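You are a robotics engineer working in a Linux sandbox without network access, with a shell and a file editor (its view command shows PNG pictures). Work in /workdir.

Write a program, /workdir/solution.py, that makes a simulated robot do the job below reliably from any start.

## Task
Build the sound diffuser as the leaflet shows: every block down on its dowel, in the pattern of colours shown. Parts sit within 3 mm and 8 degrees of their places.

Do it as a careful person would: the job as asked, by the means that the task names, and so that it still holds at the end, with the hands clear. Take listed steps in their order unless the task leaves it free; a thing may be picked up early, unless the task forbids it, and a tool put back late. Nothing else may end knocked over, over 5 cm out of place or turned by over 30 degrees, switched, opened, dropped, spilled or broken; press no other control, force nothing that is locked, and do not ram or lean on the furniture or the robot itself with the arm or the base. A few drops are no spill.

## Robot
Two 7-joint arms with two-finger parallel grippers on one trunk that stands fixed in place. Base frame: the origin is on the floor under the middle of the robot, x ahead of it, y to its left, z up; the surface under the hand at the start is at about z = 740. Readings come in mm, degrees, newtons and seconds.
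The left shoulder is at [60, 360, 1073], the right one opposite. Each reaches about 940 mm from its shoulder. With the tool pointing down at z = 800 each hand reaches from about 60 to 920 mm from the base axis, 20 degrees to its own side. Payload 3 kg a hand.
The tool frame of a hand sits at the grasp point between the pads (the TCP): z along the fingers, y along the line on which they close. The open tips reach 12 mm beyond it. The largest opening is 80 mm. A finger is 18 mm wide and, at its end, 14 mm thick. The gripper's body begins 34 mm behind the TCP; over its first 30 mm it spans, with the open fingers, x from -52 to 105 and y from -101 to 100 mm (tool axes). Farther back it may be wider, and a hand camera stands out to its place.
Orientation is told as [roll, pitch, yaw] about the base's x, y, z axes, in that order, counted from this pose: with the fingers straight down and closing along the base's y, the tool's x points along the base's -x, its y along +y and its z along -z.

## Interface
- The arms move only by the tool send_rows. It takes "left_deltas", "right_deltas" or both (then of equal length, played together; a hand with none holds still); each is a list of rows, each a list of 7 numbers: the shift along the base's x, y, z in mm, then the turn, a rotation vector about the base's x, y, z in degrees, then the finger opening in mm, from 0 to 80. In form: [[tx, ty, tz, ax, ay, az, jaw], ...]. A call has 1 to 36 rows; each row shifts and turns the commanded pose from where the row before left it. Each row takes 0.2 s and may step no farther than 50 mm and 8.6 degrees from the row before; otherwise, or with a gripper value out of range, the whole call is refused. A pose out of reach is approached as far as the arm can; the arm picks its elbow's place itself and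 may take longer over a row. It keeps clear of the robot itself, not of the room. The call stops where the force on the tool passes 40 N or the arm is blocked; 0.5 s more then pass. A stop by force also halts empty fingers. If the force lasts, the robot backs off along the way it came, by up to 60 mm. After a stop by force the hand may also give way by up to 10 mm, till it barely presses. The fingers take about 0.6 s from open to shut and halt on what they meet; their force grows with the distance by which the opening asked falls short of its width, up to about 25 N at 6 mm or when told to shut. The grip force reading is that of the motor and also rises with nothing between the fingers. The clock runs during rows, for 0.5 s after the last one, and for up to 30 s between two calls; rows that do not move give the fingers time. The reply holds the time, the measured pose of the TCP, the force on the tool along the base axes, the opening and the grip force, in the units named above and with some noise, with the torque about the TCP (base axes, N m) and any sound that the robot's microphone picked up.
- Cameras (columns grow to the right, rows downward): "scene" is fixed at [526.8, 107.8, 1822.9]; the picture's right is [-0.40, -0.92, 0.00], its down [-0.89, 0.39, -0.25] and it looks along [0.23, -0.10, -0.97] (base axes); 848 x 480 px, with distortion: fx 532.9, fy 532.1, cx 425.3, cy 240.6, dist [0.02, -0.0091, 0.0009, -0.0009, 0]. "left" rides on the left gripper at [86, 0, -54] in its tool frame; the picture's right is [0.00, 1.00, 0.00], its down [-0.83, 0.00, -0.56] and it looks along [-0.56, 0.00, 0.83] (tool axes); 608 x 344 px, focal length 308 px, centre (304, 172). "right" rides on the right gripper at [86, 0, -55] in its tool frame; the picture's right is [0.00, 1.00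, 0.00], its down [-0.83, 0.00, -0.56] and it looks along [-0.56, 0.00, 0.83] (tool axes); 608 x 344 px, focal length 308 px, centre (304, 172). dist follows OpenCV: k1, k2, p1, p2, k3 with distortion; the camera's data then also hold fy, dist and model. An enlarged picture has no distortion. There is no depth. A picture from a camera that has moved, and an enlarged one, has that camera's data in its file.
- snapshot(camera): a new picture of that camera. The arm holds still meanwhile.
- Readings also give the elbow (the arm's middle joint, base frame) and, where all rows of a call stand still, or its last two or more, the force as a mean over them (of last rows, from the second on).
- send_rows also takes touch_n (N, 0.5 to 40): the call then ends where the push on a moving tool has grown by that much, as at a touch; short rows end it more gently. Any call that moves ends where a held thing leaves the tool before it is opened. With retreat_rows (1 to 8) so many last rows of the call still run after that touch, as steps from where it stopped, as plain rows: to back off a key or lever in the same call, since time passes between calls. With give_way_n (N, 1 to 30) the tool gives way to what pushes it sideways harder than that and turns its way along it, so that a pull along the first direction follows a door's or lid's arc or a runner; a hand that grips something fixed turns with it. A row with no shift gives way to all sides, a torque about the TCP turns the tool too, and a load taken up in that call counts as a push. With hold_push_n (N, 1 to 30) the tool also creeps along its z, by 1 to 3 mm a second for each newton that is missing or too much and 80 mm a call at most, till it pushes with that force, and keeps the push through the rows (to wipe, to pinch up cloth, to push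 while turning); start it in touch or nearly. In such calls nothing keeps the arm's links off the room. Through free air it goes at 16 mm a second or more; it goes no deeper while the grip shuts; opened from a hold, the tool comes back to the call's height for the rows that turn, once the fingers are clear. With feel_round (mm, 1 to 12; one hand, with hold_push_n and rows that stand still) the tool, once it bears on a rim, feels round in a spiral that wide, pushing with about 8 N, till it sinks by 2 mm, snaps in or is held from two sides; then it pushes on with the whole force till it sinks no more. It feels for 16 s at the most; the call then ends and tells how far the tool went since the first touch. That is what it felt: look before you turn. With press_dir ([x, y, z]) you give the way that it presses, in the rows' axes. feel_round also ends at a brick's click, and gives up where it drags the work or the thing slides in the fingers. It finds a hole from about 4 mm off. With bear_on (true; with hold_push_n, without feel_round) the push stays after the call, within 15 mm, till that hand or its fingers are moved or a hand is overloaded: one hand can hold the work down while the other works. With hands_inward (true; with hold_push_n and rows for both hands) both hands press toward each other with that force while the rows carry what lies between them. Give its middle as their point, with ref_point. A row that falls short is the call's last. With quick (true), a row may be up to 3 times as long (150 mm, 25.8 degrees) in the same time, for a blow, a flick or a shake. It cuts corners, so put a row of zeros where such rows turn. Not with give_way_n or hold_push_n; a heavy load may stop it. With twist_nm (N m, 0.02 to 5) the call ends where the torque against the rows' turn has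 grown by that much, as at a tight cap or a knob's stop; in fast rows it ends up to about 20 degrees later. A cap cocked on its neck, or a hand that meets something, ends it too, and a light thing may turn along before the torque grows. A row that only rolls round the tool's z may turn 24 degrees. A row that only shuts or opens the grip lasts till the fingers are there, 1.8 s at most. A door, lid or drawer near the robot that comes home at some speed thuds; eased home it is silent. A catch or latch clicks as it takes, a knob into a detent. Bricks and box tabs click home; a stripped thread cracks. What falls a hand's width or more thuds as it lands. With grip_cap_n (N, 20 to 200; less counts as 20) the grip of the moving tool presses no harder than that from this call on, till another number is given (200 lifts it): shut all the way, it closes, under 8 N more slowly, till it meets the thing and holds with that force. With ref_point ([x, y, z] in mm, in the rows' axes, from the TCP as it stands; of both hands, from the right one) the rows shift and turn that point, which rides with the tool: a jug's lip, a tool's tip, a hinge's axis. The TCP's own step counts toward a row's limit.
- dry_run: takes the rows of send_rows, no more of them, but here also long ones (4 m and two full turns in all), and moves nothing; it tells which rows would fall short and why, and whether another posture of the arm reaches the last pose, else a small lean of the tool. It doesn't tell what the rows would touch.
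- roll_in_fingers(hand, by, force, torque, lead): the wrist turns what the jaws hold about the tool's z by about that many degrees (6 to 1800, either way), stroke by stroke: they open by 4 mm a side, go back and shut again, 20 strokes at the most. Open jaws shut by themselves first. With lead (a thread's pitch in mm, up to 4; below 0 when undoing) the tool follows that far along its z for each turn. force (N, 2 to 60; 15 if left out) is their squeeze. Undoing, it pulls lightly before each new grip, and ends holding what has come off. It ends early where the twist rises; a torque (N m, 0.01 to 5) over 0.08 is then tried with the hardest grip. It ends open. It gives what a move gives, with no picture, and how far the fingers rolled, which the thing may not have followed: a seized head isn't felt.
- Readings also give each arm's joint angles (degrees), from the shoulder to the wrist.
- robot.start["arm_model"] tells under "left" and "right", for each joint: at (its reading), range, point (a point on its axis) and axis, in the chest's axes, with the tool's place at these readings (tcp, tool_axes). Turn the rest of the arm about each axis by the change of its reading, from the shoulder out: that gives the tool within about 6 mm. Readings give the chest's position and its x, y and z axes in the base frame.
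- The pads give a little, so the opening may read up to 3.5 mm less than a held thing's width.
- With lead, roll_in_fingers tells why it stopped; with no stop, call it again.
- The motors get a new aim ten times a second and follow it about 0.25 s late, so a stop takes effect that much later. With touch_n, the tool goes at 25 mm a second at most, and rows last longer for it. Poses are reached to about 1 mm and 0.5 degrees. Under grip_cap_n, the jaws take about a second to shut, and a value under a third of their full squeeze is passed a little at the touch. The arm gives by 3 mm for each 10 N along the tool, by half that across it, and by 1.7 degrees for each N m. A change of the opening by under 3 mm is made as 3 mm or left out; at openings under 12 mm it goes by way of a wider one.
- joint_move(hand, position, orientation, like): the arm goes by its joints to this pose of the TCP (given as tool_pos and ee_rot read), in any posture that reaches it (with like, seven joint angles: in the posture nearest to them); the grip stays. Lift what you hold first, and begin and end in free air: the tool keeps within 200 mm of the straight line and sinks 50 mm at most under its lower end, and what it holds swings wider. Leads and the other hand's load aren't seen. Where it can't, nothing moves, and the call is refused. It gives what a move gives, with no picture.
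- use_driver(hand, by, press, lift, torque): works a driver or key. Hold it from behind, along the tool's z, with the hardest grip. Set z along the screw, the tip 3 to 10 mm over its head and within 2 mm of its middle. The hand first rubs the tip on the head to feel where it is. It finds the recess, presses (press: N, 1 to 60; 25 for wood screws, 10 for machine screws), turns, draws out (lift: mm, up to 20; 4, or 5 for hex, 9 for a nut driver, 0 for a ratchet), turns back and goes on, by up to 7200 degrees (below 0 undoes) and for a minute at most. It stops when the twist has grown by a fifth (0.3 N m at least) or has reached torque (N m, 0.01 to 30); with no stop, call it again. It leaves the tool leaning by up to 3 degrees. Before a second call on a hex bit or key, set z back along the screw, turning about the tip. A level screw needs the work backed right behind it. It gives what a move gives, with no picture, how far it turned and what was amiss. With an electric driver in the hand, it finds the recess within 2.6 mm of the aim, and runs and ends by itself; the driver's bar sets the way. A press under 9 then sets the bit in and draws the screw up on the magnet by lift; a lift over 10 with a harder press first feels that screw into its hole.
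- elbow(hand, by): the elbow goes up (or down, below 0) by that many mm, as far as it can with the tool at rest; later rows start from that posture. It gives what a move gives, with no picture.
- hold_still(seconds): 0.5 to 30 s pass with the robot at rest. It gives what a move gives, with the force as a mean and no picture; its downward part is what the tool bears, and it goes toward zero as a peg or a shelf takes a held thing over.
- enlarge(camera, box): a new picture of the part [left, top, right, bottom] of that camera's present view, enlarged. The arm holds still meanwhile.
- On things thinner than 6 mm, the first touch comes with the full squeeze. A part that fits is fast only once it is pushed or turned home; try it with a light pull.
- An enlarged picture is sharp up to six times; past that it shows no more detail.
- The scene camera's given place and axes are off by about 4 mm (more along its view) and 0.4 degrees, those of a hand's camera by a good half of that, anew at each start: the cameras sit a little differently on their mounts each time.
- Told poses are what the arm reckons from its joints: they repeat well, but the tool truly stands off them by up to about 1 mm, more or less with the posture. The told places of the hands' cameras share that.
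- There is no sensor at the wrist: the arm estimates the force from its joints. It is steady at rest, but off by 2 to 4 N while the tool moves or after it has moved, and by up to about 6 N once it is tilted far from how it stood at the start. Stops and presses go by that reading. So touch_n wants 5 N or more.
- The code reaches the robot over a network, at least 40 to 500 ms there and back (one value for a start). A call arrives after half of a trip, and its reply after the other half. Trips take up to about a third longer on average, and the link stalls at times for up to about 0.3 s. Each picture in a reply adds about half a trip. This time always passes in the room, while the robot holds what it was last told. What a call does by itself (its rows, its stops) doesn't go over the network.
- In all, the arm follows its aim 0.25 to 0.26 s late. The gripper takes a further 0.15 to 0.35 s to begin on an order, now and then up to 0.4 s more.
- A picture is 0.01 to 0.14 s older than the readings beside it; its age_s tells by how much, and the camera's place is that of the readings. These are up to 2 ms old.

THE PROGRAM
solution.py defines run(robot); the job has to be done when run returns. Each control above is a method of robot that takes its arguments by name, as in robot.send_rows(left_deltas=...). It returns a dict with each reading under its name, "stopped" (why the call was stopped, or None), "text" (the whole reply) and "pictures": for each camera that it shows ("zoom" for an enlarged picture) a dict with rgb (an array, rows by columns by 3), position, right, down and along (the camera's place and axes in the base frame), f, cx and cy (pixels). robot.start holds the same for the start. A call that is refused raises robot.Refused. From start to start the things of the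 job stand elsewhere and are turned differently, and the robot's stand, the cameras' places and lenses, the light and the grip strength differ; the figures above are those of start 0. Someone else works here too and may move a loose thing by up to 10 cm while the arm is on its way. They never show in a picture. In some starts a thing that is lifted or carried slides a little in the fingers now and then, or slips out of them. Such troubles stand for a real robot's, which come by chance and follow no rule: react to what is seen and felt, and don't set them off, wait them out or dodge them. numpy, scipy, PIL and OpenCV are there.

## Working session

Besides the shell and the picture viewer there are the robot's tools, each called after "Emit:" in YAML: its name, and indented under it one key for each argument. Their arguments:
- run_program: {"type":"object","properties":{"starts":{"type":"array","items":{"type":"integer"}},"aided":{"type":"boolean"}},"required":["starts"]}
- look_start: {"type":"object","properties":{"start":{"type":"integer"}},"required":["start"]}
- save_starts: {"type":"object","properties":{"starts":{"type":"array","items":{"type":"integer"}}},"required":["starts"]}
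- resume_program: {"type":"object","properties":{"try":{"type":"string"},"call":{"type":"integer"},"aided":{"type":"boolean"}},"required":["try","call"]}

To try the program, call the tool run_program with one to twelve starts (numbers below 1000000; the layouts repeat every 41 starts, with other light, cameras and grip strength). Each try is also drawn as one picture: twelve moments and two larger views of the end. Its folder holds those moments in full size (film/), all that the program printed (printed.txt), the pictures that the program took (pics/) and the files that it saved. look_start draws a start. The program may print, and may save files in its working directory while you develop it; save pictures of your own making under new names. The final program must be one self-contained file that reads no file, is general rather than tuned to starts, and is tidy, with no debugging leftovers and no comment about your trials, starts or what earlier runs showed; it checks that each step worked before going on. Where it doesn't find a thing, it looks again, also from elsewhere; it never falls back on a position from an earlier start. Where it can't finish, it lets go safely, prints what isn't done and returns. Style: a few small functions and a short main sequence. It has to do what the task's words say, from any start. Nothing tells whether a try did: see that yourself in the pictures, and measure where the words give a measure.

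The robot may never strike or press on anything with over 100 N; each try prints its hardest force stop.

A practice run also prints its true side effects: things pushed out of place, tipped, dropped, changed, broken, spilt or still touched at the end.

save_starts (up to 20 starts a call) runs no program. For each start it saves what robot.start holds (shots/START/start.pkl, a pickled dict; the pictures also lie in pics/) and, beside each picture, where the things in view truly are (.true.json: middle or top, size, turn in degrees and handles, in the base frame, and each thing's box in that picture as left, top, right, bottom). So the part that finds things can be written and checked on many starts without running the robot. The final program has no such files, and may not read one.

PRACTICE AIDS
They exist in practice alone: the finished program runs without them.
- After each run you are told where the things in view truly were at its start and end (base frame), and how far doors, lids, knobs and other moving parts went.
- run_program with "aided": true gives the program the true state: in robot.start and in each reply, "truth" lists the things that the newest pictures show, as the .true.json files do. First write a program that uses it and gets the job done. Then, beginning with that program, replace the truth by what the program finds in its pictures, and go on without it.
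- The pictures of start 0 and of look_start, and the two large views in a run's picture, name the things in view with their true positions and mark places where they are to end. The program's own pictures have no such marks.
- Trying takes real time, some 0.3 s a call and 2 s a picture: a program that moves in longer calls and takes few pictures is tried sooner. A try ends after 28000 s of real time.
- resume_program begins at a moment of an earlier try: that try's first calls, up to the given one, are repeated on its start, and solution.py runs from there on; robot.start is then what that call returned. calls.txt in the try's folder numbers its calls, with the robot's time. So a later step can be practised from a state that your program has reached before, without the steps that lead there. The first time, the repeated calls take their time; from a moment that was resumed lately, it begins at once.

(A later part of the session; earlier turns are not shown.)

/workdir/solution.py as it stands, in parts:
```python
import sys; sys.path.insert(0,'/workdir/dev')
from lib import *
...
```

View /workdir/view/m1.png

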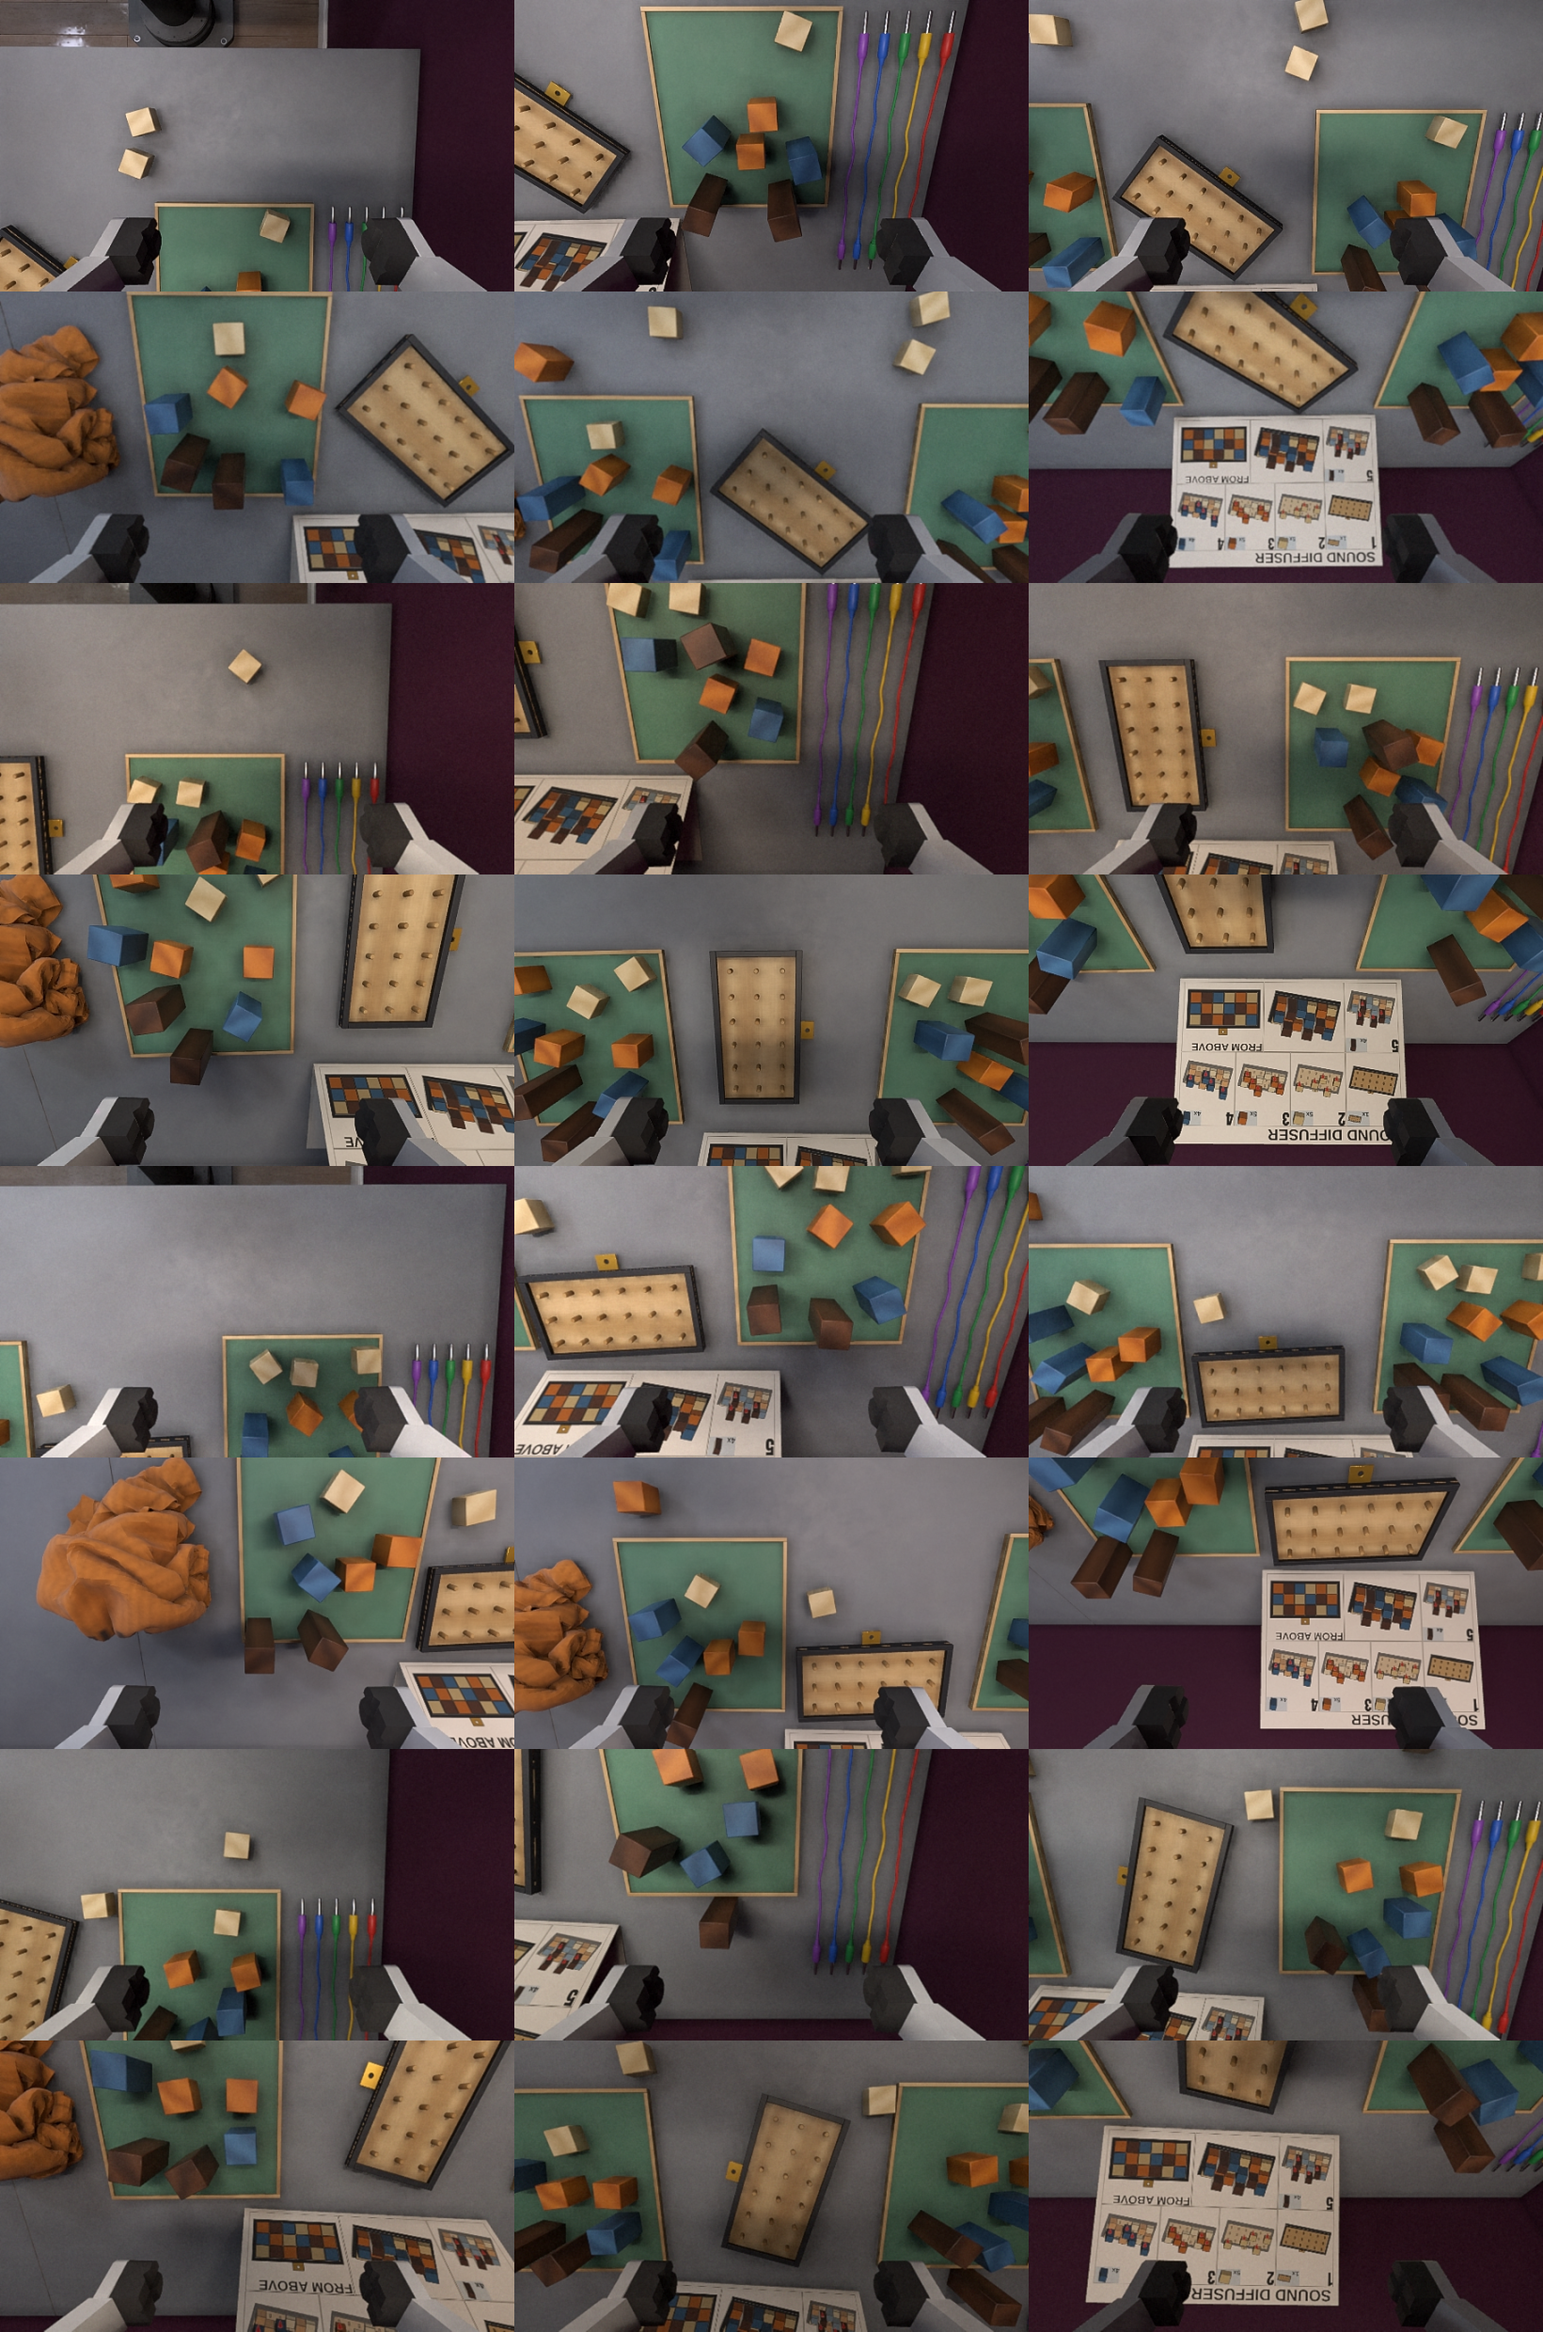

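```bash
cd /workdir
cat > dev/data.py <<'E'
import json,glob,cv2,numpy as np,os
def load(png):
    c=json.load(open(png[:-4]+'.json'))
    for k in ('position','right','down','along'): c[k]=np.array(c[k])
    c['rgb']=cv2.imread(png)[:,:,::-1].copy(); c['file']=png
    return c
def pics(run): return [load(p) for p in sorted(glob.glob(run+'/pics/*.png')) if not os.path.basename(p).startswith('000') and os.path.exists(p[:-4]+'.json')]
def truth(start):
    s=start%41; T={}
    for c in ('scene','left','right'):
        for t in json.load(open(f'/workdir/shots/{s}/pics/000_{c}.true.json'))['things']: T[(t['name'],tuple(t['centre']))]=t
    return list(T.values())
def proj(c,P):
    d=(np.asarray(P,float)-c['position'])@np.array([c['right'],c['down'],c['along']]).T
    return c['f']*d[...,:2]/d[...,2:]+[c['cx']-.5,c['cy']-.5]
def ortho(c,z,x0=200,x1=1200,y0=-750,y1=750,s=2):
    X,Y=np.meshgrid(np.arange(x1,x0,-s),np.arange(y1,y0,-s),indexing='ij')
    uv=proj(c,np.stack([X,Y,np.full_like(X,z)],-1)).astype(np.float32)
    return cv2.remap(c['rgb'],uv[...,0],uv[...,1],cv2.INTER_LINEAR),uv
STARTS=[41,42,44,46,50,52,54,58,67,71,74,77]
E
cat > dev/colstats.py <<'E'
import sys; sys.path.insert(0,'dev')
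from data import *
import collections
S=collections.defaultdict(list)
for s in STARTS:
    P=pics(f'runs/008_start{s}')
    T=truth(s)
    for c in P[:6]:
        im=c['rgb'].astype(np.float32)
        mx=im.max(2);mn=im.min(2)
        m=((mx-mn)<.25*mx)&(mx>50)&(mx<200); m[250:]=False
        g=np.median(im[m],0); S['grey'].append(g)
        im=im/g
        for t in T:
            if 'block' not in t['name']: continue
            p=np.array(t['centre']);p[2]=t['foot_top_z'][1]
            u,v=proj(c,p)
            if 8<u<600 and 8<v<245 and np.linalg.norm((p-c['position'])[:2])<220:
                S[t['name']].append(im[int(v)-4:int(v)+5,int(u)-4:int(u)+5].mean((0,1)))
for k,v in S.items():
    v=np.array(v,np.float32)
    if k=='grey': print(k,np.percentile(v.mean(1),[0,5,50,95,100]).round(),np.percentile(v[:,0]/v[:,2],[0,5,50,95,100]).round(2),np.percentile(v[:,1]/v[:,[0,2]].mean(1),[0,5,50,95,100]).round(2));continue
    h=cv2.cvtColor(v[None],cv2.COLOR_RGB2HSV)[0]
    print(k,len(v),*[np.percentile(h[:,i],[0,5,50,95,100]).round(2) for i in range(3)])
E
python3 dev/colstats.py
python3 - <<'E'
import sys; sys.path.insert(0,'/workdir/dev')
from data import *
out=[]
for s in (41,46,54,71):
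    P=pics(f'/workdir/runs/008_start{s}')
    best=None
    for c in P[:6]:
        o,uv=ortho(c,740)
        w=np.clip(np.minimum(np.minimum(uv[...,0],607-uv[...,0]),np.minimum(uv[...,1],(255-uv[...,1]))),-50,60)-np.hypot(*(uv-[304,120]).transpose(2,0,1))*.1
        w[o.sum(2)==0]=-999
        if best is None: best=o.copy();bw=w
        else: m=w>bw;best[m]=o[m];bw=np.maximum(bw,w)
    best=best[:,:,::-1].copy()
    for x in range(300,1200,100): cv2.line(best,(0,(1200-x)//2),(750,(1200-x)//2),(0,255,255),1);cv2.putText(best,str(x),(0,(1200-x)//2),0,.4,(255,255,255))
    for y in range(-700,701,100): cv2.line(best,((750-y)//2,0),((750-y)//2,10),(0,255,255),1);cv2.putText(best,str(y),((750-y)//2-10,22),0,.35,(255,255,255))
    out.append(best)
cv2.imwrite('/workdir/view/m1.png',np.vstack([np.hstack(out[:2]),np.hstack(out[2:])]))
E
```

```text
grey [ 75.  80. 101. 126. 132.] [0.87 0.93 1.03 1.21 1.27] [0.96 0.97 1.01 1.11 1.13]
cream block 75 [19.17 21.69 35.23 39.21 41.43] [0.25 0.28 0.33 0.38 0.41] [1.14 1.39 1.9  2.31 2.51]
blue block 50 [208.4  212.65 217.6  223.99 227.19] [0.27 0.32 0.43 0.53 0.54] [0.67 0.72 1.26 1.62 1.71]
orange block 54 [17.29 19.31 22.75 27.19 27.94] [0.6  0.62 0.72 0.78 0.79] [1.   1.4  1.86 2.21 2.48]
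brown block 30 [ 7.36  8.77 14.72 18.75 21.54] [0.27 0.37 0.45 0.52 0.53] [0.35 0.38 0.77 1.12 1.3 ]
```

View /workdir/view/m1.png

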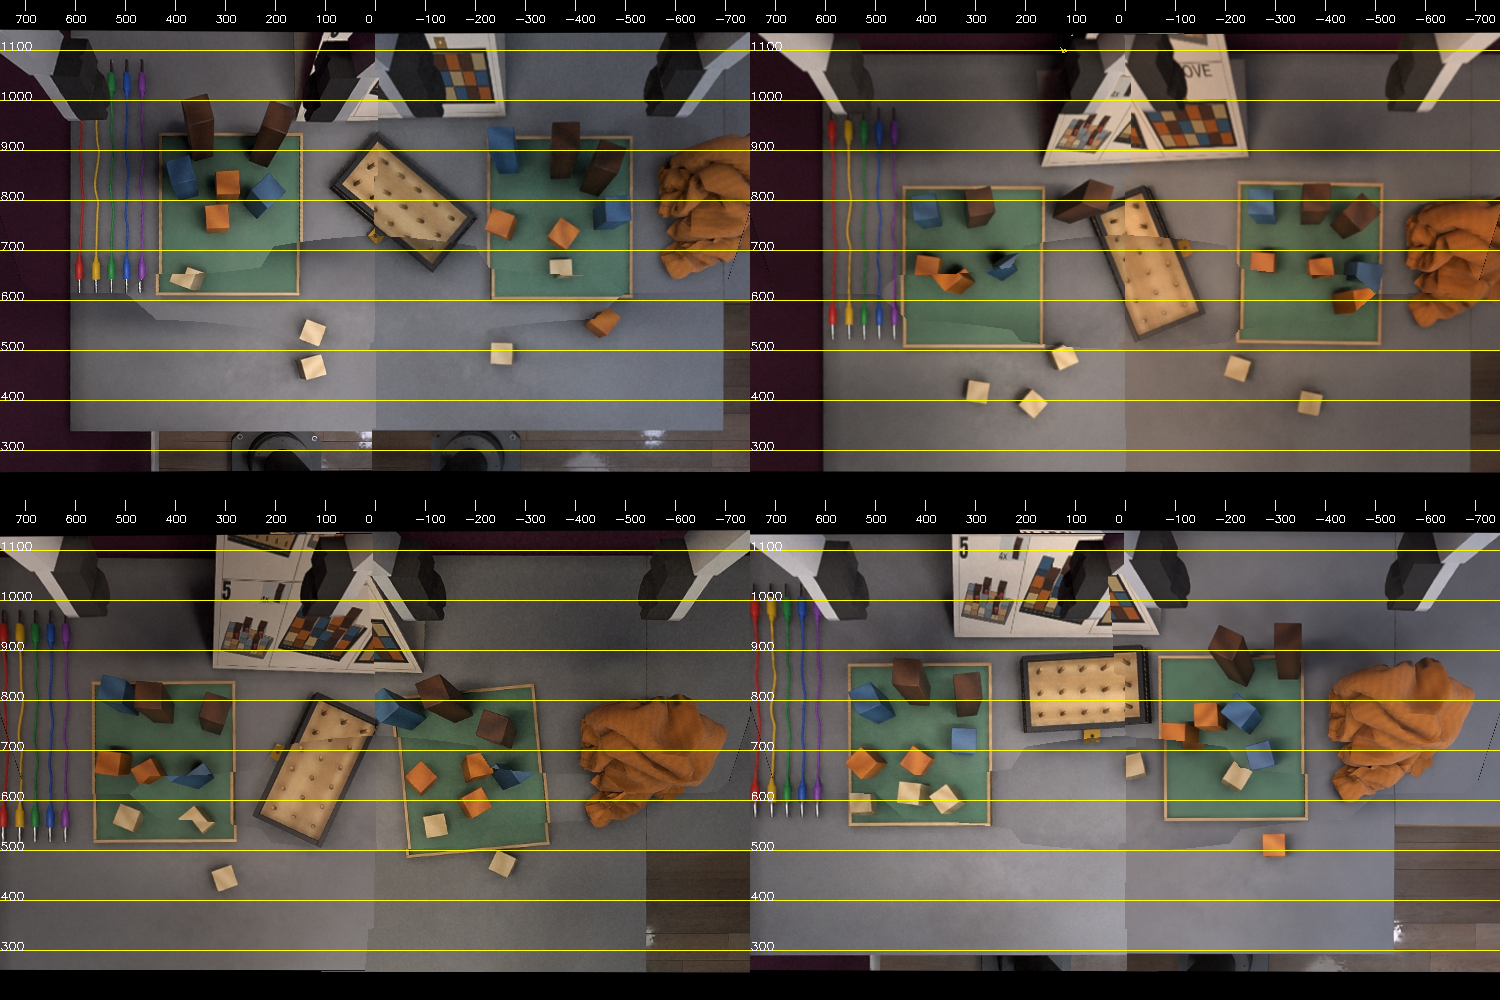

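```bash
cd /workdir; python3 - <<'E'
import cv2,numpy as np
a=cv2.imread('runs/005_start0/pics/009_left.png')[190:344,180:430]
a=np.clip(a*1.8,0,255).astype(np.uint8)
a=cv2.resize(a,None,fx=3,fy=3,interpolation=cv2.INTER_CUBIC)
b=cv2.imread('runs/005_start0/pics/014_zoom.png')[200:344,230:380]
b=cv2.resize(b,None,fx=462/144,fy=462/144,interpolation=cv2.INTER_CUBIC)
c=cv2.imread('runs/005_start0/pics/040_right.png')[150:344,360:608]
c=np.clip(c*2.0,0,255).astype(np.uint8)
c=cv2.resize(c,None,fx=2.4,fy=2.4,interpolation=cv2.INTER_CUBIC)
d=cv2.imread('runs/005_start0/pics/017_right.png')[160:344,240:410];d=cv2.resize(d,None,fx=2.5,fy=2.5,interpolation=cv2.INTER_CUBIC)
e=cv2.imread('runs/005_start0/pics/019_right.png')[160:344,205:400];e=cv2.resize(e,None,fx=2.5,fy=2.5,interpolation=cv2.INTER_CUBIC)
M=np.zeros((930,1520,3),np.uint8)
M[:a.shape[0],:a.shape[1]]=a;M[:b.shape[0],760:760+b.shape[1]]=b
M[464:464+c.shape[0],:c.shape[1]]=c;M[464:464+d.shape[0],600:600+d.shape[1]]=d;M[464:464+e.shape[0],1030:1030+e.shape[1]]=e
cv2.imwrite('view/m1.png',M)
E
cat runs/005_start0/pics/017_right.json
```

```text
{"position": [559.9, -324.6, 961.6], "right": [-1.0, 0.0042, -0.0009], "down": [-0.0008, 0.0132, 0.9999], "along": [0.0042, 0.9999, -0.0132], "f": 307.6, "cx": 304.0, "cy": 172.0, "age_s": 0.097}
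```

View /workdir/view/m1.png

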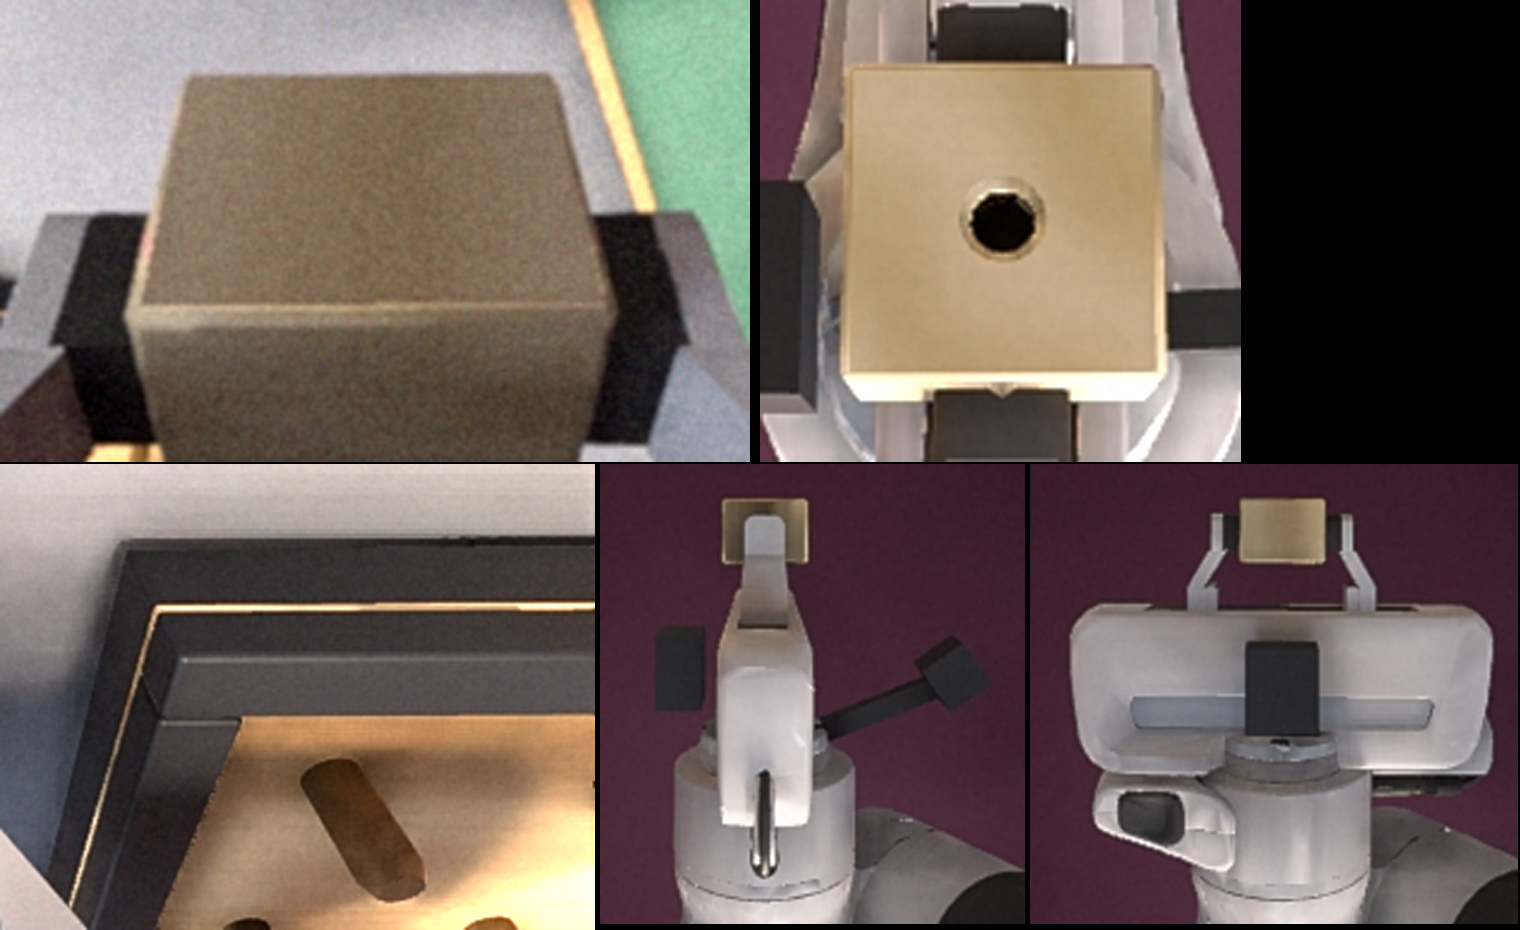

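```bash
cd /workdir; cat > dev/vis.py <<'E'
import itertools
from dataclasses import dataclass, replace
import cv2, numpy as np
from scipy.spatial.transform import Rotation
TABLE=740.
def pose(pos=(0,0,0), turn=(0,0,0)):
    m=np.eye(4); m[:3,:3]=Rotation.from_rotvec(turn,degrees=True).as_matrix(); m[:3,3]=pos; return m
def apply(m,p): return np.asarray(p,float)@m[:3,:3].T+m[:3,3]
def unit(v): return v/np.linalg.norm(v,axis=-1,keepdims=True)
@dataclass(eq=False)
class Box:
    kind:str
    at:np.ndarray
    half:np.ndarray
    radius:float=0.
    def moved(self,m): return replace(self,at=m@self.at)
def span(kind,low,high,radius=0.):
    low,high=np.array(low,float),np.array(high,float)
    return Box(kind,pose((low+high)/2),abs(high-low)/2,radius)
def project(view,points):
    d=(points-view['position'])@np.array([view['right'],view['down'],view['along']]).T
    return view['f']*d[...,:2]/np.maximum(d[...,2:],1.)+(view['cx']-.5,view['cy']-.5)
def depths(eye,points,boxes):
    at=np.array([b.at for b in boxes]); half=np.array([b.half for b in boxes])
    o=np.einsum('mji,mj->mi',at[:,:3,:3],eye-at[:,:3,3])
    d=np.einsum('mji,nj->nmi',at[:,:3,:3],unit(points-eye))+1e-9
    a,b=(-half-o)/d,(half-o)/d
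    near,far=np.minimum(a,b).max(2),np.maximum(a,b).min(2)
    return np.where((near<far)&(near>0),near,np.inf)
def outline(box,view):
    eye=apply(np.linalg.inv(box.at),view['position']); core=box.half-box.radius
    step=5*np.linalg.norm(eye)/view['f']
    pts,nrm=[np.zeros((0,3))],[np.zeros((0,3))]
    for k,(s,t) in itertools.product(range(3),itertools.product((-1,1),repeat=2)):
        i,j=(k+1)%3,(k+2)%3
        if (s*eye[i]>core[i])==(t*eye[j]>core[j]): continue
        n=np.zeros(3); n[i],n[j]=eye[j]-t*core[j],s*core[i]-eye[i]
        n=unit(n)*np.sign(s*n[i]+t*n[j])
        p=np.zeros((int(2*core[k]/step),3)); p[:,i],p[:,j]=s*core[i],t*core[j]
        p[:,k]=(np.arange(len(p))-(len(p)-1)/2)*step
        pts.append(p+n*box.radius); nrm.append(np.tile(n,(len(p),1)))
    return apply(box.at,np.vstack(pts)),np.vstack(nrm)@box.at[:3,:3].T
def visible_edges(view,parts,others):
    edges=[outline(b,view) for b in parts]
    owner=np.concatenate([np.full(len(p),k) for k,(p,_) in enumerate(edges)])
    p,n=(np.vstack(e) for e in zip(*edges))
    uv=project(view,p); h,w=view['rgb'].shape[:2]
    keep=(uv>4).all(1)&(uv<(w-5,h-5)).all(1)
    p,n,owner=p[keep],n[keep],owner[keep]
    boxes=parts+others; kinds=np.array([b.kind for b in boxes])
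    dist=np.linalg.norm(p-view['position'],axis=1); off=n*(2.5*dist/view['f'])[:,None]
    inner,outer=(depths(view['position'],p+s*off,boxes) for s in (-1,1))
    keep=(inner.argmin(1)==owner)&(outer.min(1)>dist-4)&((kinds[outer.argmin(1)]!=kinds[owner])|np.isinf(outer.min(1)))
    return p[keep],n[keep],owner[keep]
def profiles(view,p,n,reach):
    if 'log' not in view:
        g=np.log(cv2.GaussianBlur(view['rgb'].astype(np.float32),(0,0),.7)+25); m=g.mean(2,keepdims=True)
        view['log']=m+2*(g-m)
    uv=project(view,p); ray=unit(p-view['position'])
    along=unit(project(view,p+.1*np.cross(n,ray))-uv); across=along[:,::-1]*(1,-1)
    across*=np.sign(((project(view,p+.1*n)-uv)*across).sum(1))[:,None]
    s=np.arange(-reach-1,reach+1.1,.5)
    prof=0
    for t in (-2,0,2):
        q=((uv+t*along)[:,None]+s[:,None]*across[:,None]).astype(np.float32)
        prof=prof+cv2.remap(view['log'],q[...,0],q[...,1],cv2.INTER_LINEAR,borderMode=cv2.BORDER_REPLICATE)/3
    return uv,across,np.linalg.norm(prof[:,4:]-prof[:,:-4],axis=2)
def peaks(g):
    k=np.clip(g.argmax(1),1,g.shape[1]-2); i=np.arange(len(g))
    a,b,c=g[i,k-1],g[i,k],g[i,k+1]
    ok=(b>=a)&(b>=c)
    return (k-(g.shape[1]-1)/2+np.clip((a-c)/(2*(a-2*b+c)-1e-9),-.5,.5))/2, b*ok
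def frame_parts(a=134,b=72.5,t=10,H=24,F=14,p=41,top=31,rd=4,rr=.3):
    P=[span('rim',(-a,s*(b-t),0),(a,s*b,H),rr) for s in (-1,1)]+[span('rim',(s*(a-t),-b,0),(s*a,b,H),rr) for s in (-1,1)]
    P+=[span('floor',(-a+t,-b+t,0),(a-t,b-t,F))]
    P+=[Box('dowel',pose(((i-2.5)*p,(j-1)*p,(F+top-2)/2)),np.array([rd,rd,(top-F+2)/2]),rd-1e-3) for i in range(6) for j in range(3)]
    return P
def fingers(w,m=0):
    return [span('hand',(-10-m,s*(w/2-m),z0-m),(10+m,s*(w/2+t+m),z1+m)) for s in (-1,1) for z0,z1,t in ((-5,12,14),(-15,-5,20),(-34,-15,26))]
def tool_of(view):
    C=np.eye(4); C[:3,:3]=np.array([view['right'],view['down'],view['along']]).T; C[:3,3]=view['position']
    K=np.eye(4); K[:3,:3]=np.array([[0,1,0],[-.8272,0,-.5619],[-.5619,0,.8272]]).T; K[:3,3]=(85.7,0,-54.3)
    return C@np.linalg.inv(K)
def draw(view,p,col=(0,255,0),k=2,im=None,gain=1.3):
    if im is None: im=cv2.resize(np.clip(view['rgb'][:,:,::-1]*gain,0,255).astype(np.uint8),None,fx=k,fy=k,interpolation=cv2.INTER_CUBIC)
    for u in project(view,p): cv2.circle(im,tuple(np.round((u+.5)*k*8-4).astype(int).tolist()),8,col,-1,cv2.LINE_AA,3)
    return im
E
cat > dev/geo.py <<'E'
import sys; sys.path.insert(0,'dev')
from vis import *
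from data import load
V=[(load('runs/005_start0/pics/031_right.png'),30),(load('runs/005_start0/pics/033_right.png'),30),(load('runs/005_start0/pics/037_right.png'),0),(load('runs/005_start0/pics/040_right.png'),0),(load('runs/004_start0/pics/006_left.png'),80),(load('runs/004_start0/pics/007_zoom.png'),80)]
T=pose((794.2,-54.7,740),(0,0,50))
ims=[]
for v,w in V:
    parts=[b.moved(T) for b in frame_parts()]
    p,n,o=visible_edges(v,parts,[b.moved(tool_of(v)) for b in fingers(w,3)])
    ims.append(draw(v,p,k=1.4))
cv2.imwrite('view/m1.png',np.vstack([np.hstack(ims[i:i+2]) for i in (0,2,4)]))
E
python3 dev/geo.py
```

```text
(no output)
```

View /workdir/view/m1.png

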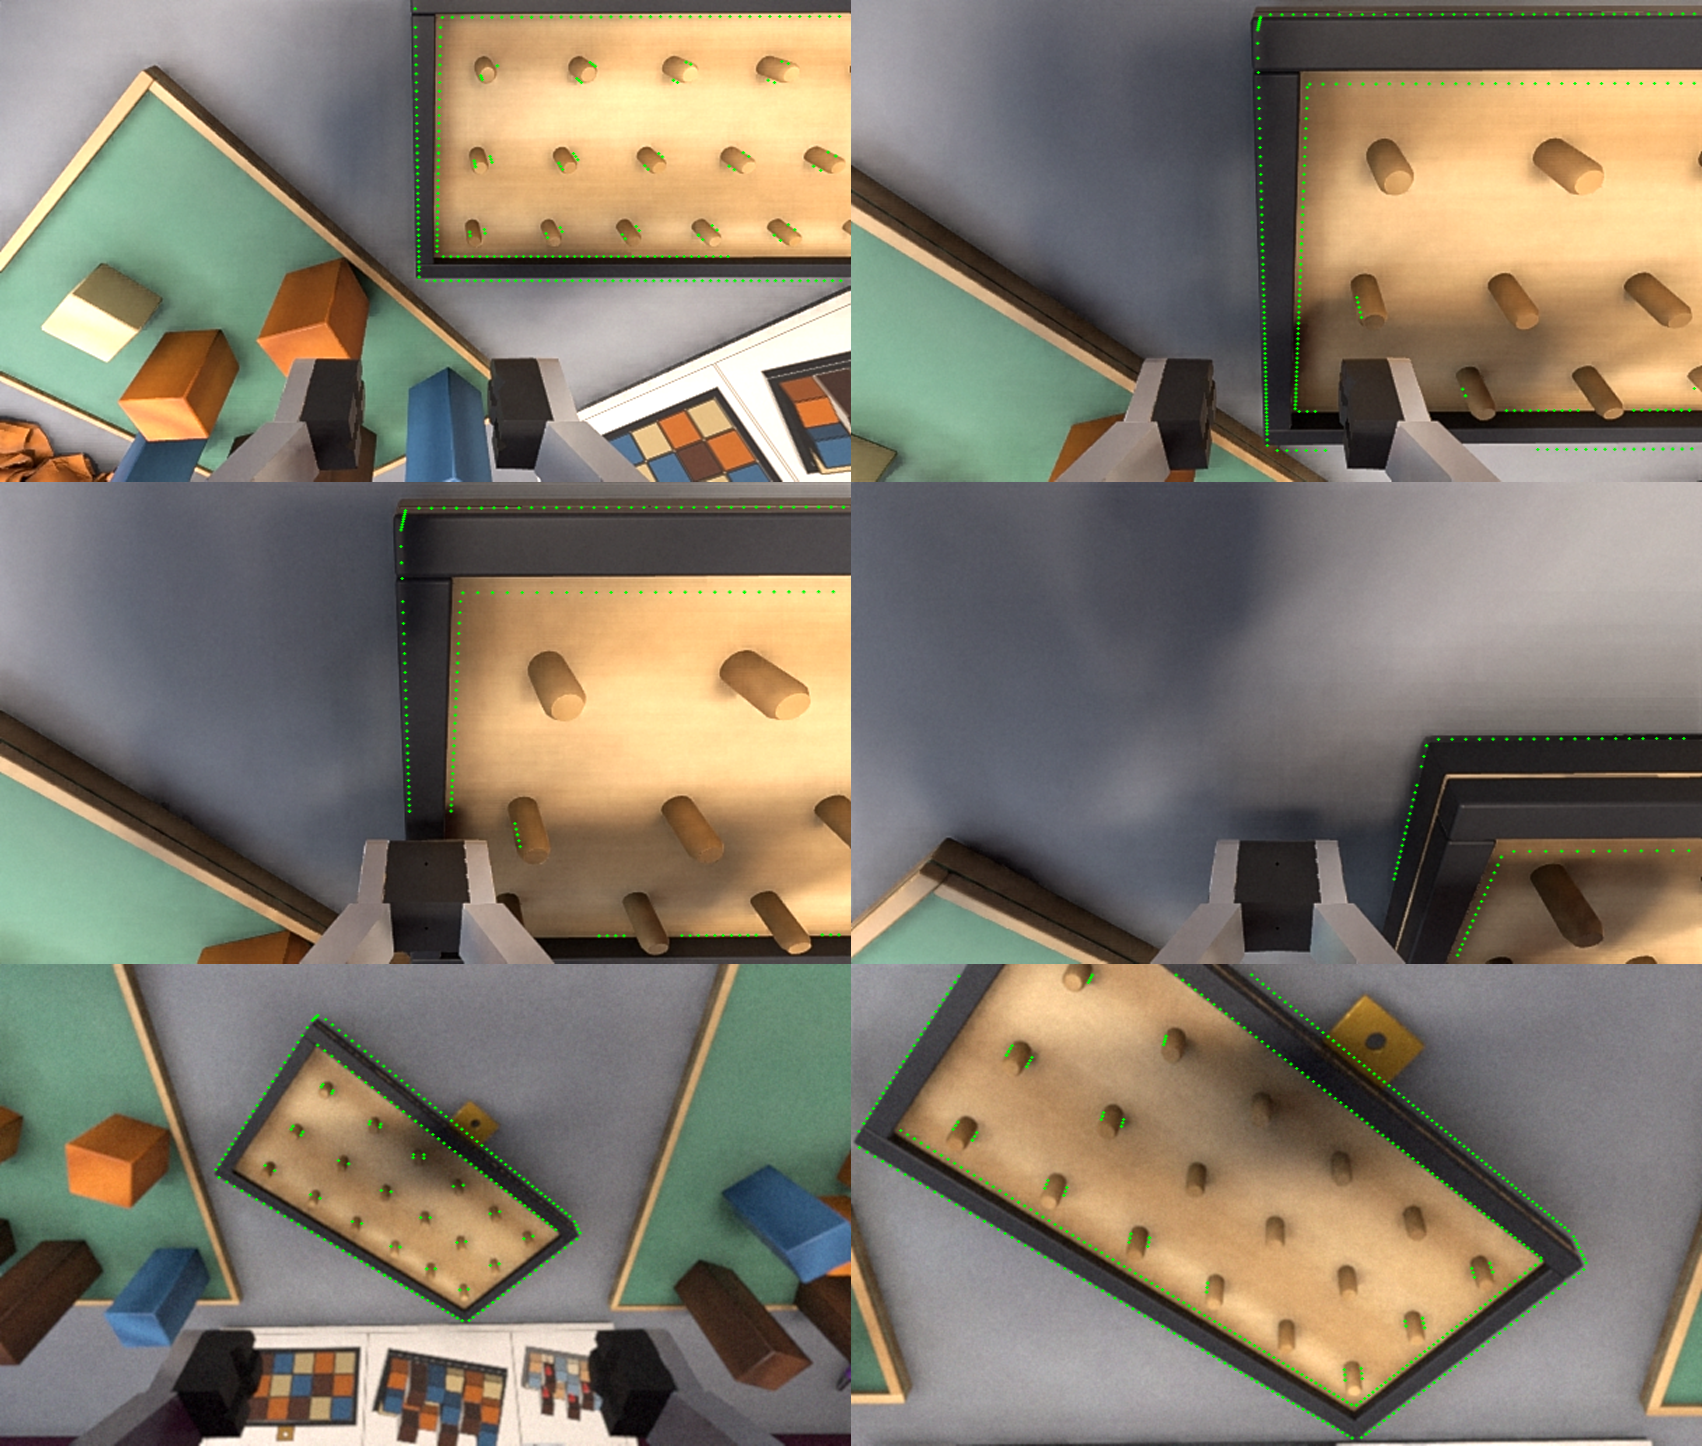

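```bash
cd /workdir; python3 - <<'E'
import re
s=open('dev/vis.py').read()
s=s.replace("""    keep=(inner.argmin(1)==owner)&""","""    outer[np.arange(len(p)),owner]=np.inf
    keep=(inner.argmin(1)==owner)&""")
s+='''
def fit(views,parts,others,base,sigma,reach=10):
    """Rigid motion of parts that lays their outlines on the pictures' edges."""
    sigma=np.array(sigma,float); x=np.zeros(6); rng=np.random.default_rng(0)
    motion=lambda x: base@pose(x[:3],x[3:])@np.linalg.inv(base)
    for r in (reach,4,2,2):
        m=motion(x); J,G=[],[]
        for v in views:
            p,n,o=visible_edges(v,[b.moved(m) for b in parts],others+v.get('hand',[]))
            if len(p)==0: continue
            uv,across,g=profiles(v,p,n,r); p0=apply(np.linalg.inv(m),p)
            J.append(np.stack([((project(v,apply(motion(x+.01*e),p0))-uv)*across).sum(1)*100 for e in np.eye(6)],1)*sigma); G.append(g)
        if not J: return np.eye(4),0,x,0
        J,G=np.vstack(J),np.vstack(G)
        if r==reach:
            soft=cv2.GaussianBlur(G/(G+.15),(0,0),2,sigmaY=.01); step=np.zeros(6)
            for spread in (1,.4,.15):
                tries=step+rng.normal(size=(1500,6))*spread; tries[0]=step
                k=np.clip(np.rint(2*(J@tries.T+r)).astype(int),0,4*r)
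                step=tries[(np.take_along_axis(soft,k,1).mean(0)-.004*(tries**2).sum(1)).argmax()]
            x=x+step*sigma; continue
        d,strength=peaks(G); step=np.zeros(6)
        for scale in (r/2,r/3,.5,.5):
            w=strength**2/(strength**2+.1**2)/(1+((d-J@step)/scale)**2)**2*4
            step=np.linalg.solve(J.T@(J*w[:,None])+np.eye(6),J.T@(w*d)-x/np.maximum(sigma,1e-9))
        x=x+step*sigma
    good=(strength>.05)&(abs(d-J@step)<1)
    cov=np.sqrt(np.diag(np.linalg.inv(J.T@(J*w[:,None])+np.eye(6))))*sigma
    return motion(x),good.mean(),x,cov
'''
open('dev/vis.py','w').write(s)
E
cat > dev/geo.py <<'E'
import sys,time; sys.path.insert(0,'dev')
from vis import *
from data import *
from scipy.optimize import least_squares
np.set_printoptions(precision=2,suppress=True,linewidth=200)
T0=pose((794.2,-54.7,740),(0,0,50))
V=[(load('runs/005_start0/pics/031_right.png'),30,T0),(load('runs/005_start0/pics/033_right.png'),30,T0),(load('runs/005_start0/pics/037_right.png'),0,T0),(load('runs/005_start0/pics/040_right.png'),0,T0),(load('runs/004_start0/pics/006_left.png'),80,T0),(load('runs/004_start0/pics/007_zoom.png'),80,T0),(load('runs/004_start0/pics/003_zoom.png'),None,T0)]
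for s in STARTS:
    f=[t for t in truth(s) if 'frame' in t['name']][0]
    T=pose((*f['centre'][:2],740),(0,0,f['yaw']))@pose((0,-11.5,0))
    P=pics(f'runs/008_start{s}')
    V+=[(P[2],80,T),(P[5],80,T)]
for v,w,T in V: v['hand']=[] if w is None else [b.moved(tool_of(v)) for b in fingers(w,3)]
names=['b','t','H','F','p','rd']; g=np.array([72.5,10,23,14,41,4])
for it in range(3):
    A=[];r=[]
    for v,w,T in V:
        kw=dict(zip(names,g)); t0=time.time()
        parts=[b.moved(T) for b in frame_parts(**kw)]
        m,q,x,cov=fit([v],parts,[],T,[3,3,3,.3,.3,.7],12)
        if it==2: print(v['file'][-28:],'%.2f'%q,x,cov,'%.2fs'%(time.time()-t0))
        M=m@T; loc=frame_parts(**kw); parts=[b.moved(M) for b in loc]
        p,n,o=visible_edges(v,parts,v['hand']); uv,ac,G=profiles(v,p,n,3); d,st=peaks(G)
        pl=apply(np.linalg.inv(M),p); C=np.array([b.at[:3,3] for b in loc]);H=np.array([b.half for b in loc]); fr=(pl-C[o])/H[o]
        Jg=[]
        for k in names:
            l2=frame_parts(**{**kw,k:kw[k]+.01}); C2=np.array([b.at[:3,3] for b in l2]);H2=np.array([b.half for b in l2])
            Jg.append(((project(v,apply(M,C2[o]+fr*H2[o]))-uv)*ac).sum(1)*100)
        Jp=[((project(v,apply(M@pose(.01*e[:3],.01*e[3:]),pl))-uv)*ac).sum(1)*100 for e in np.eye(6)]
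        Jg=np.array(Jg+[np.ones(len(d))*(o<4)-(o==4)]).T;Jp=np.array(Jp).T; wt=np.sqrt(st**2/(st**2+.01))/(1+(d/.8)**2)
        Jp=np.vstack([Jp*wt[:,None],np.diag(.5/np.array([3,3,3,.3,.3,.7]))]);Jg=np.vstack([Jg*wt[:,None],np.zeros((6,7))]);dd=np.r_[d*wt,-x*.5/np.array([3,3,3,.3,.3,.7])]
        Q=np.linalg.qr(Jp)[0]; A.append(Jg-Q@(Q.T@Jg)); r.append(dd-Q@(Q.T@dd))
    s=np.linalg.lstsq(np.vstack(A),np.concatenate(r),rcond=None)[0]; g=g+s[:6]; print(dict(zip(names,g.round(2).tolist())),'bias px',s[6])
E
python3 dev/geo.py
```

```text
{'b': 72.34, 't': 10.0, 'H': 21.15, 'F': 13.12, 'p': 41.14, 'rd': 3.92} bias px -0.16125359419821217
{'b': 72.3, 't': 10.0, 'H': 19.51, 'F': 12.04, 'p': 41.17, 'rd': 3.9} bias px -0.14800512193130894
05_start0/pics/031_right.png 0.84 [-1.88  1.14  3.12 -0.15  0.12  0.03] [0.05 0.11 0.3  0.19 0.08 0.03] 0.07s
05_start0/pics/033_right.png 0.90 [-1.41  2.36  2.95 -0.37  0.15  0.04] [0.03 0.07 0.14 0.09 0.06 0.02] 0.08s
05_start0/pics/037_right.png 0.97 [-1.37  2.16  3.07 -0.72  0.11  0.01] [0.04 0.04 0.12 0.06 0.1  0.03] 0.07s
05_start0/pics/040_right.png 0.84 [-0.57  1.98  2.32  0.23 -0.03  0.17] [0.19 0.31 0.52 0.18 0.16 0.14] 0.04s
004_start0/pics/006_left.png 0.96 [ 0.6  -1.35  1.77 -0.42 -0.09  0.11] [0.08 0.15 0.26 0.13 0.11 0.06] 0.07s
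004_start0/pics/007_zoom.png 0.64 [ 0.22 -1.08  2.29 -0.28 -0.07  0.07] [0.03 0.06 0.1  0.05 0.04 0.03] 0.12s
004_start0/pics/003_zoom.png 0.48 [  2.1    1.37 -12.58   0.53   0.06  -0.14] [0.06 0.18 0.6  0.17 0.14 0.04] 0.13s
08_start41/pics/008_left.png 0.98 [-0.59  1.39  2.64 -0.08  0.12  0.04] [0.11 0.26 0.37 0.16 0.17 0.11] 0.06s
8_start41/pics/015_right.png 0.99 [-1.52 -2.61  5.41 -0.38 -0.24  0.12] [0.19 0.22 0.54 0.23 0.16 0.08] 0.06s
08_start42/pics/008_left.png 0.94 [ 1.42 -1.56  2.68  0.01  0.15 -0.35] [0.13 0.12 0.43 0.25 0.18 0.07] 0.06s
8_start42/pics/015_right.png 0.99 [-1.08 -0.22  2.89  0.13 -0.05 -0.15] [0.11 0.16 0.38 0.2  0.18 0.08] 0.06s
08_start44/pics/008_left.png 0.99 [ 1.27 -0.29  0.32 -0.06 -0.1   0.11] [0.12 0.26 0.45 0.16 0.2  0.11] 0.06s
8_start44/pics/015_right.png 0.99 [-1.31 -3.87  1.21 -0.16 -0.26 -0.09] [0.28 0.23 0.58 0.22 0.19 0.09] 0.06s
08_start46/pics/008_left.png 0.96 [-5.43  2.57 -3.37  0.13  0.03  0.37] [0.1  0.19 0.37 0.18 0.18 0.09] 0.06s
8_start46/pics/015_right.png 0.99 [-1.53 -1.97  6.75  0.   -0.02  0.17] [0.12 0.1  0.42 0.25 0.18 0.06] 0.06s
08_start50/pics/008_left.png 0.99 [ 2.31 -2.13 -0.78 -0.17 -0.37  0.01] [0.14 0.26 0.42 0.18 0.18 0.1 ] 0.06s
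8_start50/pics/015_right.png 0.99 [ 0.32  0.19  3.37  0.27  0.09 -0.13] [0.14 0.27 0.58 0.21 0.21 0.1 ] 0.06s
08_start52/pics/008_left.png 0.98 [ 2.23  3.06 -2.48 -0.13 -0.06 -0.17] [0.13 0.3  0.54 0.17 0.19 0.1 ] 0.06s
8_start52/pics/015_right.png 0.99 [-0.47 -0.55  5.11  0.11  0.13 -0.36] [0.14 0.1  0.44 0.24 0.18 0.06] 0.06s
08_start54/pics/008_left.png 0.99 [-2.49  0.83  1.17 -0.06  0.38  0.04] [0.12 0.11 0.39 0.24 0.2  0.06] 0.06s
8_start54/pics/015_right.png 0.99 [-0.18 -1.21  3.52 -0.01 -0.02  0.15] [0.1  0.22 0.37 0.15 0.18 0.1 ] 0.06s
08_start58/pics/008_left.png 0.90 [ 1.77  1.47  2.92 -0.03 -0.08  0.12] [0.11 0.11 0.38 0.22 0.18 0.06] 0.06s
8_start58/pics/015_right.png 0.99 [ 1.85 -0.17  2.16  0.07 -0.26 -0.22] [0.1  0.11 0.32 0.2  0.18 0.06] 0.06s
08_start67/pics/008_left.png 0.94 [-0.67  1.78  8.99  0.03  0.05 -0.45] [0.21 0.12 0.48 0.22 0.15 0.07] 0.06s
8_start67/pics/016_right.png 0.99 [-0.94 -1.06  1.22 -0.28 -0.02 -0.07] [0.18 0.16 0.47 0.21 0.15 0.07] 0.06s
08_start71/pics/008_left.png 0.96 [-3.91 -0.83  0.36 -0.07  0.12  0.39] [0.12 0.27 0.43 0.16 0.2  0.12] 0.06s
8_start71/pics/015_right.png 0.99 [ 0.8  -2.99  4.18 -0.02 -0.47  0.03] [0.18 0.34 0.5  0.19 0.18 0.12] 0.06s
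08_start74/pics/008_left.png 0.99 [ 2.95  3.93  2.63  0.39 -0.11 -0.2 ] [0.12 0.21 0.55 0.24 0.16 0.07] 0.06s
8_start74/pics/015_right.png 0.99 [ 0.74 -3.23  3.46  0.07 -0.08 -0.08] [0.13 0.11 0.4  0.25 0.19 0.06] 0.06s
08_start77/pics/008_left.png 0.99 [-1.02 -1.95 -1.31  0.1  -0.06 -0.14] [0.19 0.12 0.47 0.23 0.16 0.06] 0.06s
8_start77/pics/015_right.png 1.00 [-0.3   3.35  2.81  0.12 -0.02 -0.04] [0.19 0.44 0.71 0.21 0.2  0.12] 0.05s
{'b': 72.27, 't': 9.93, 'H': 18.26, 'F': 11.47, 'p': 41.19, 'rd': 3.92} bias px -0.08109350196505359
```

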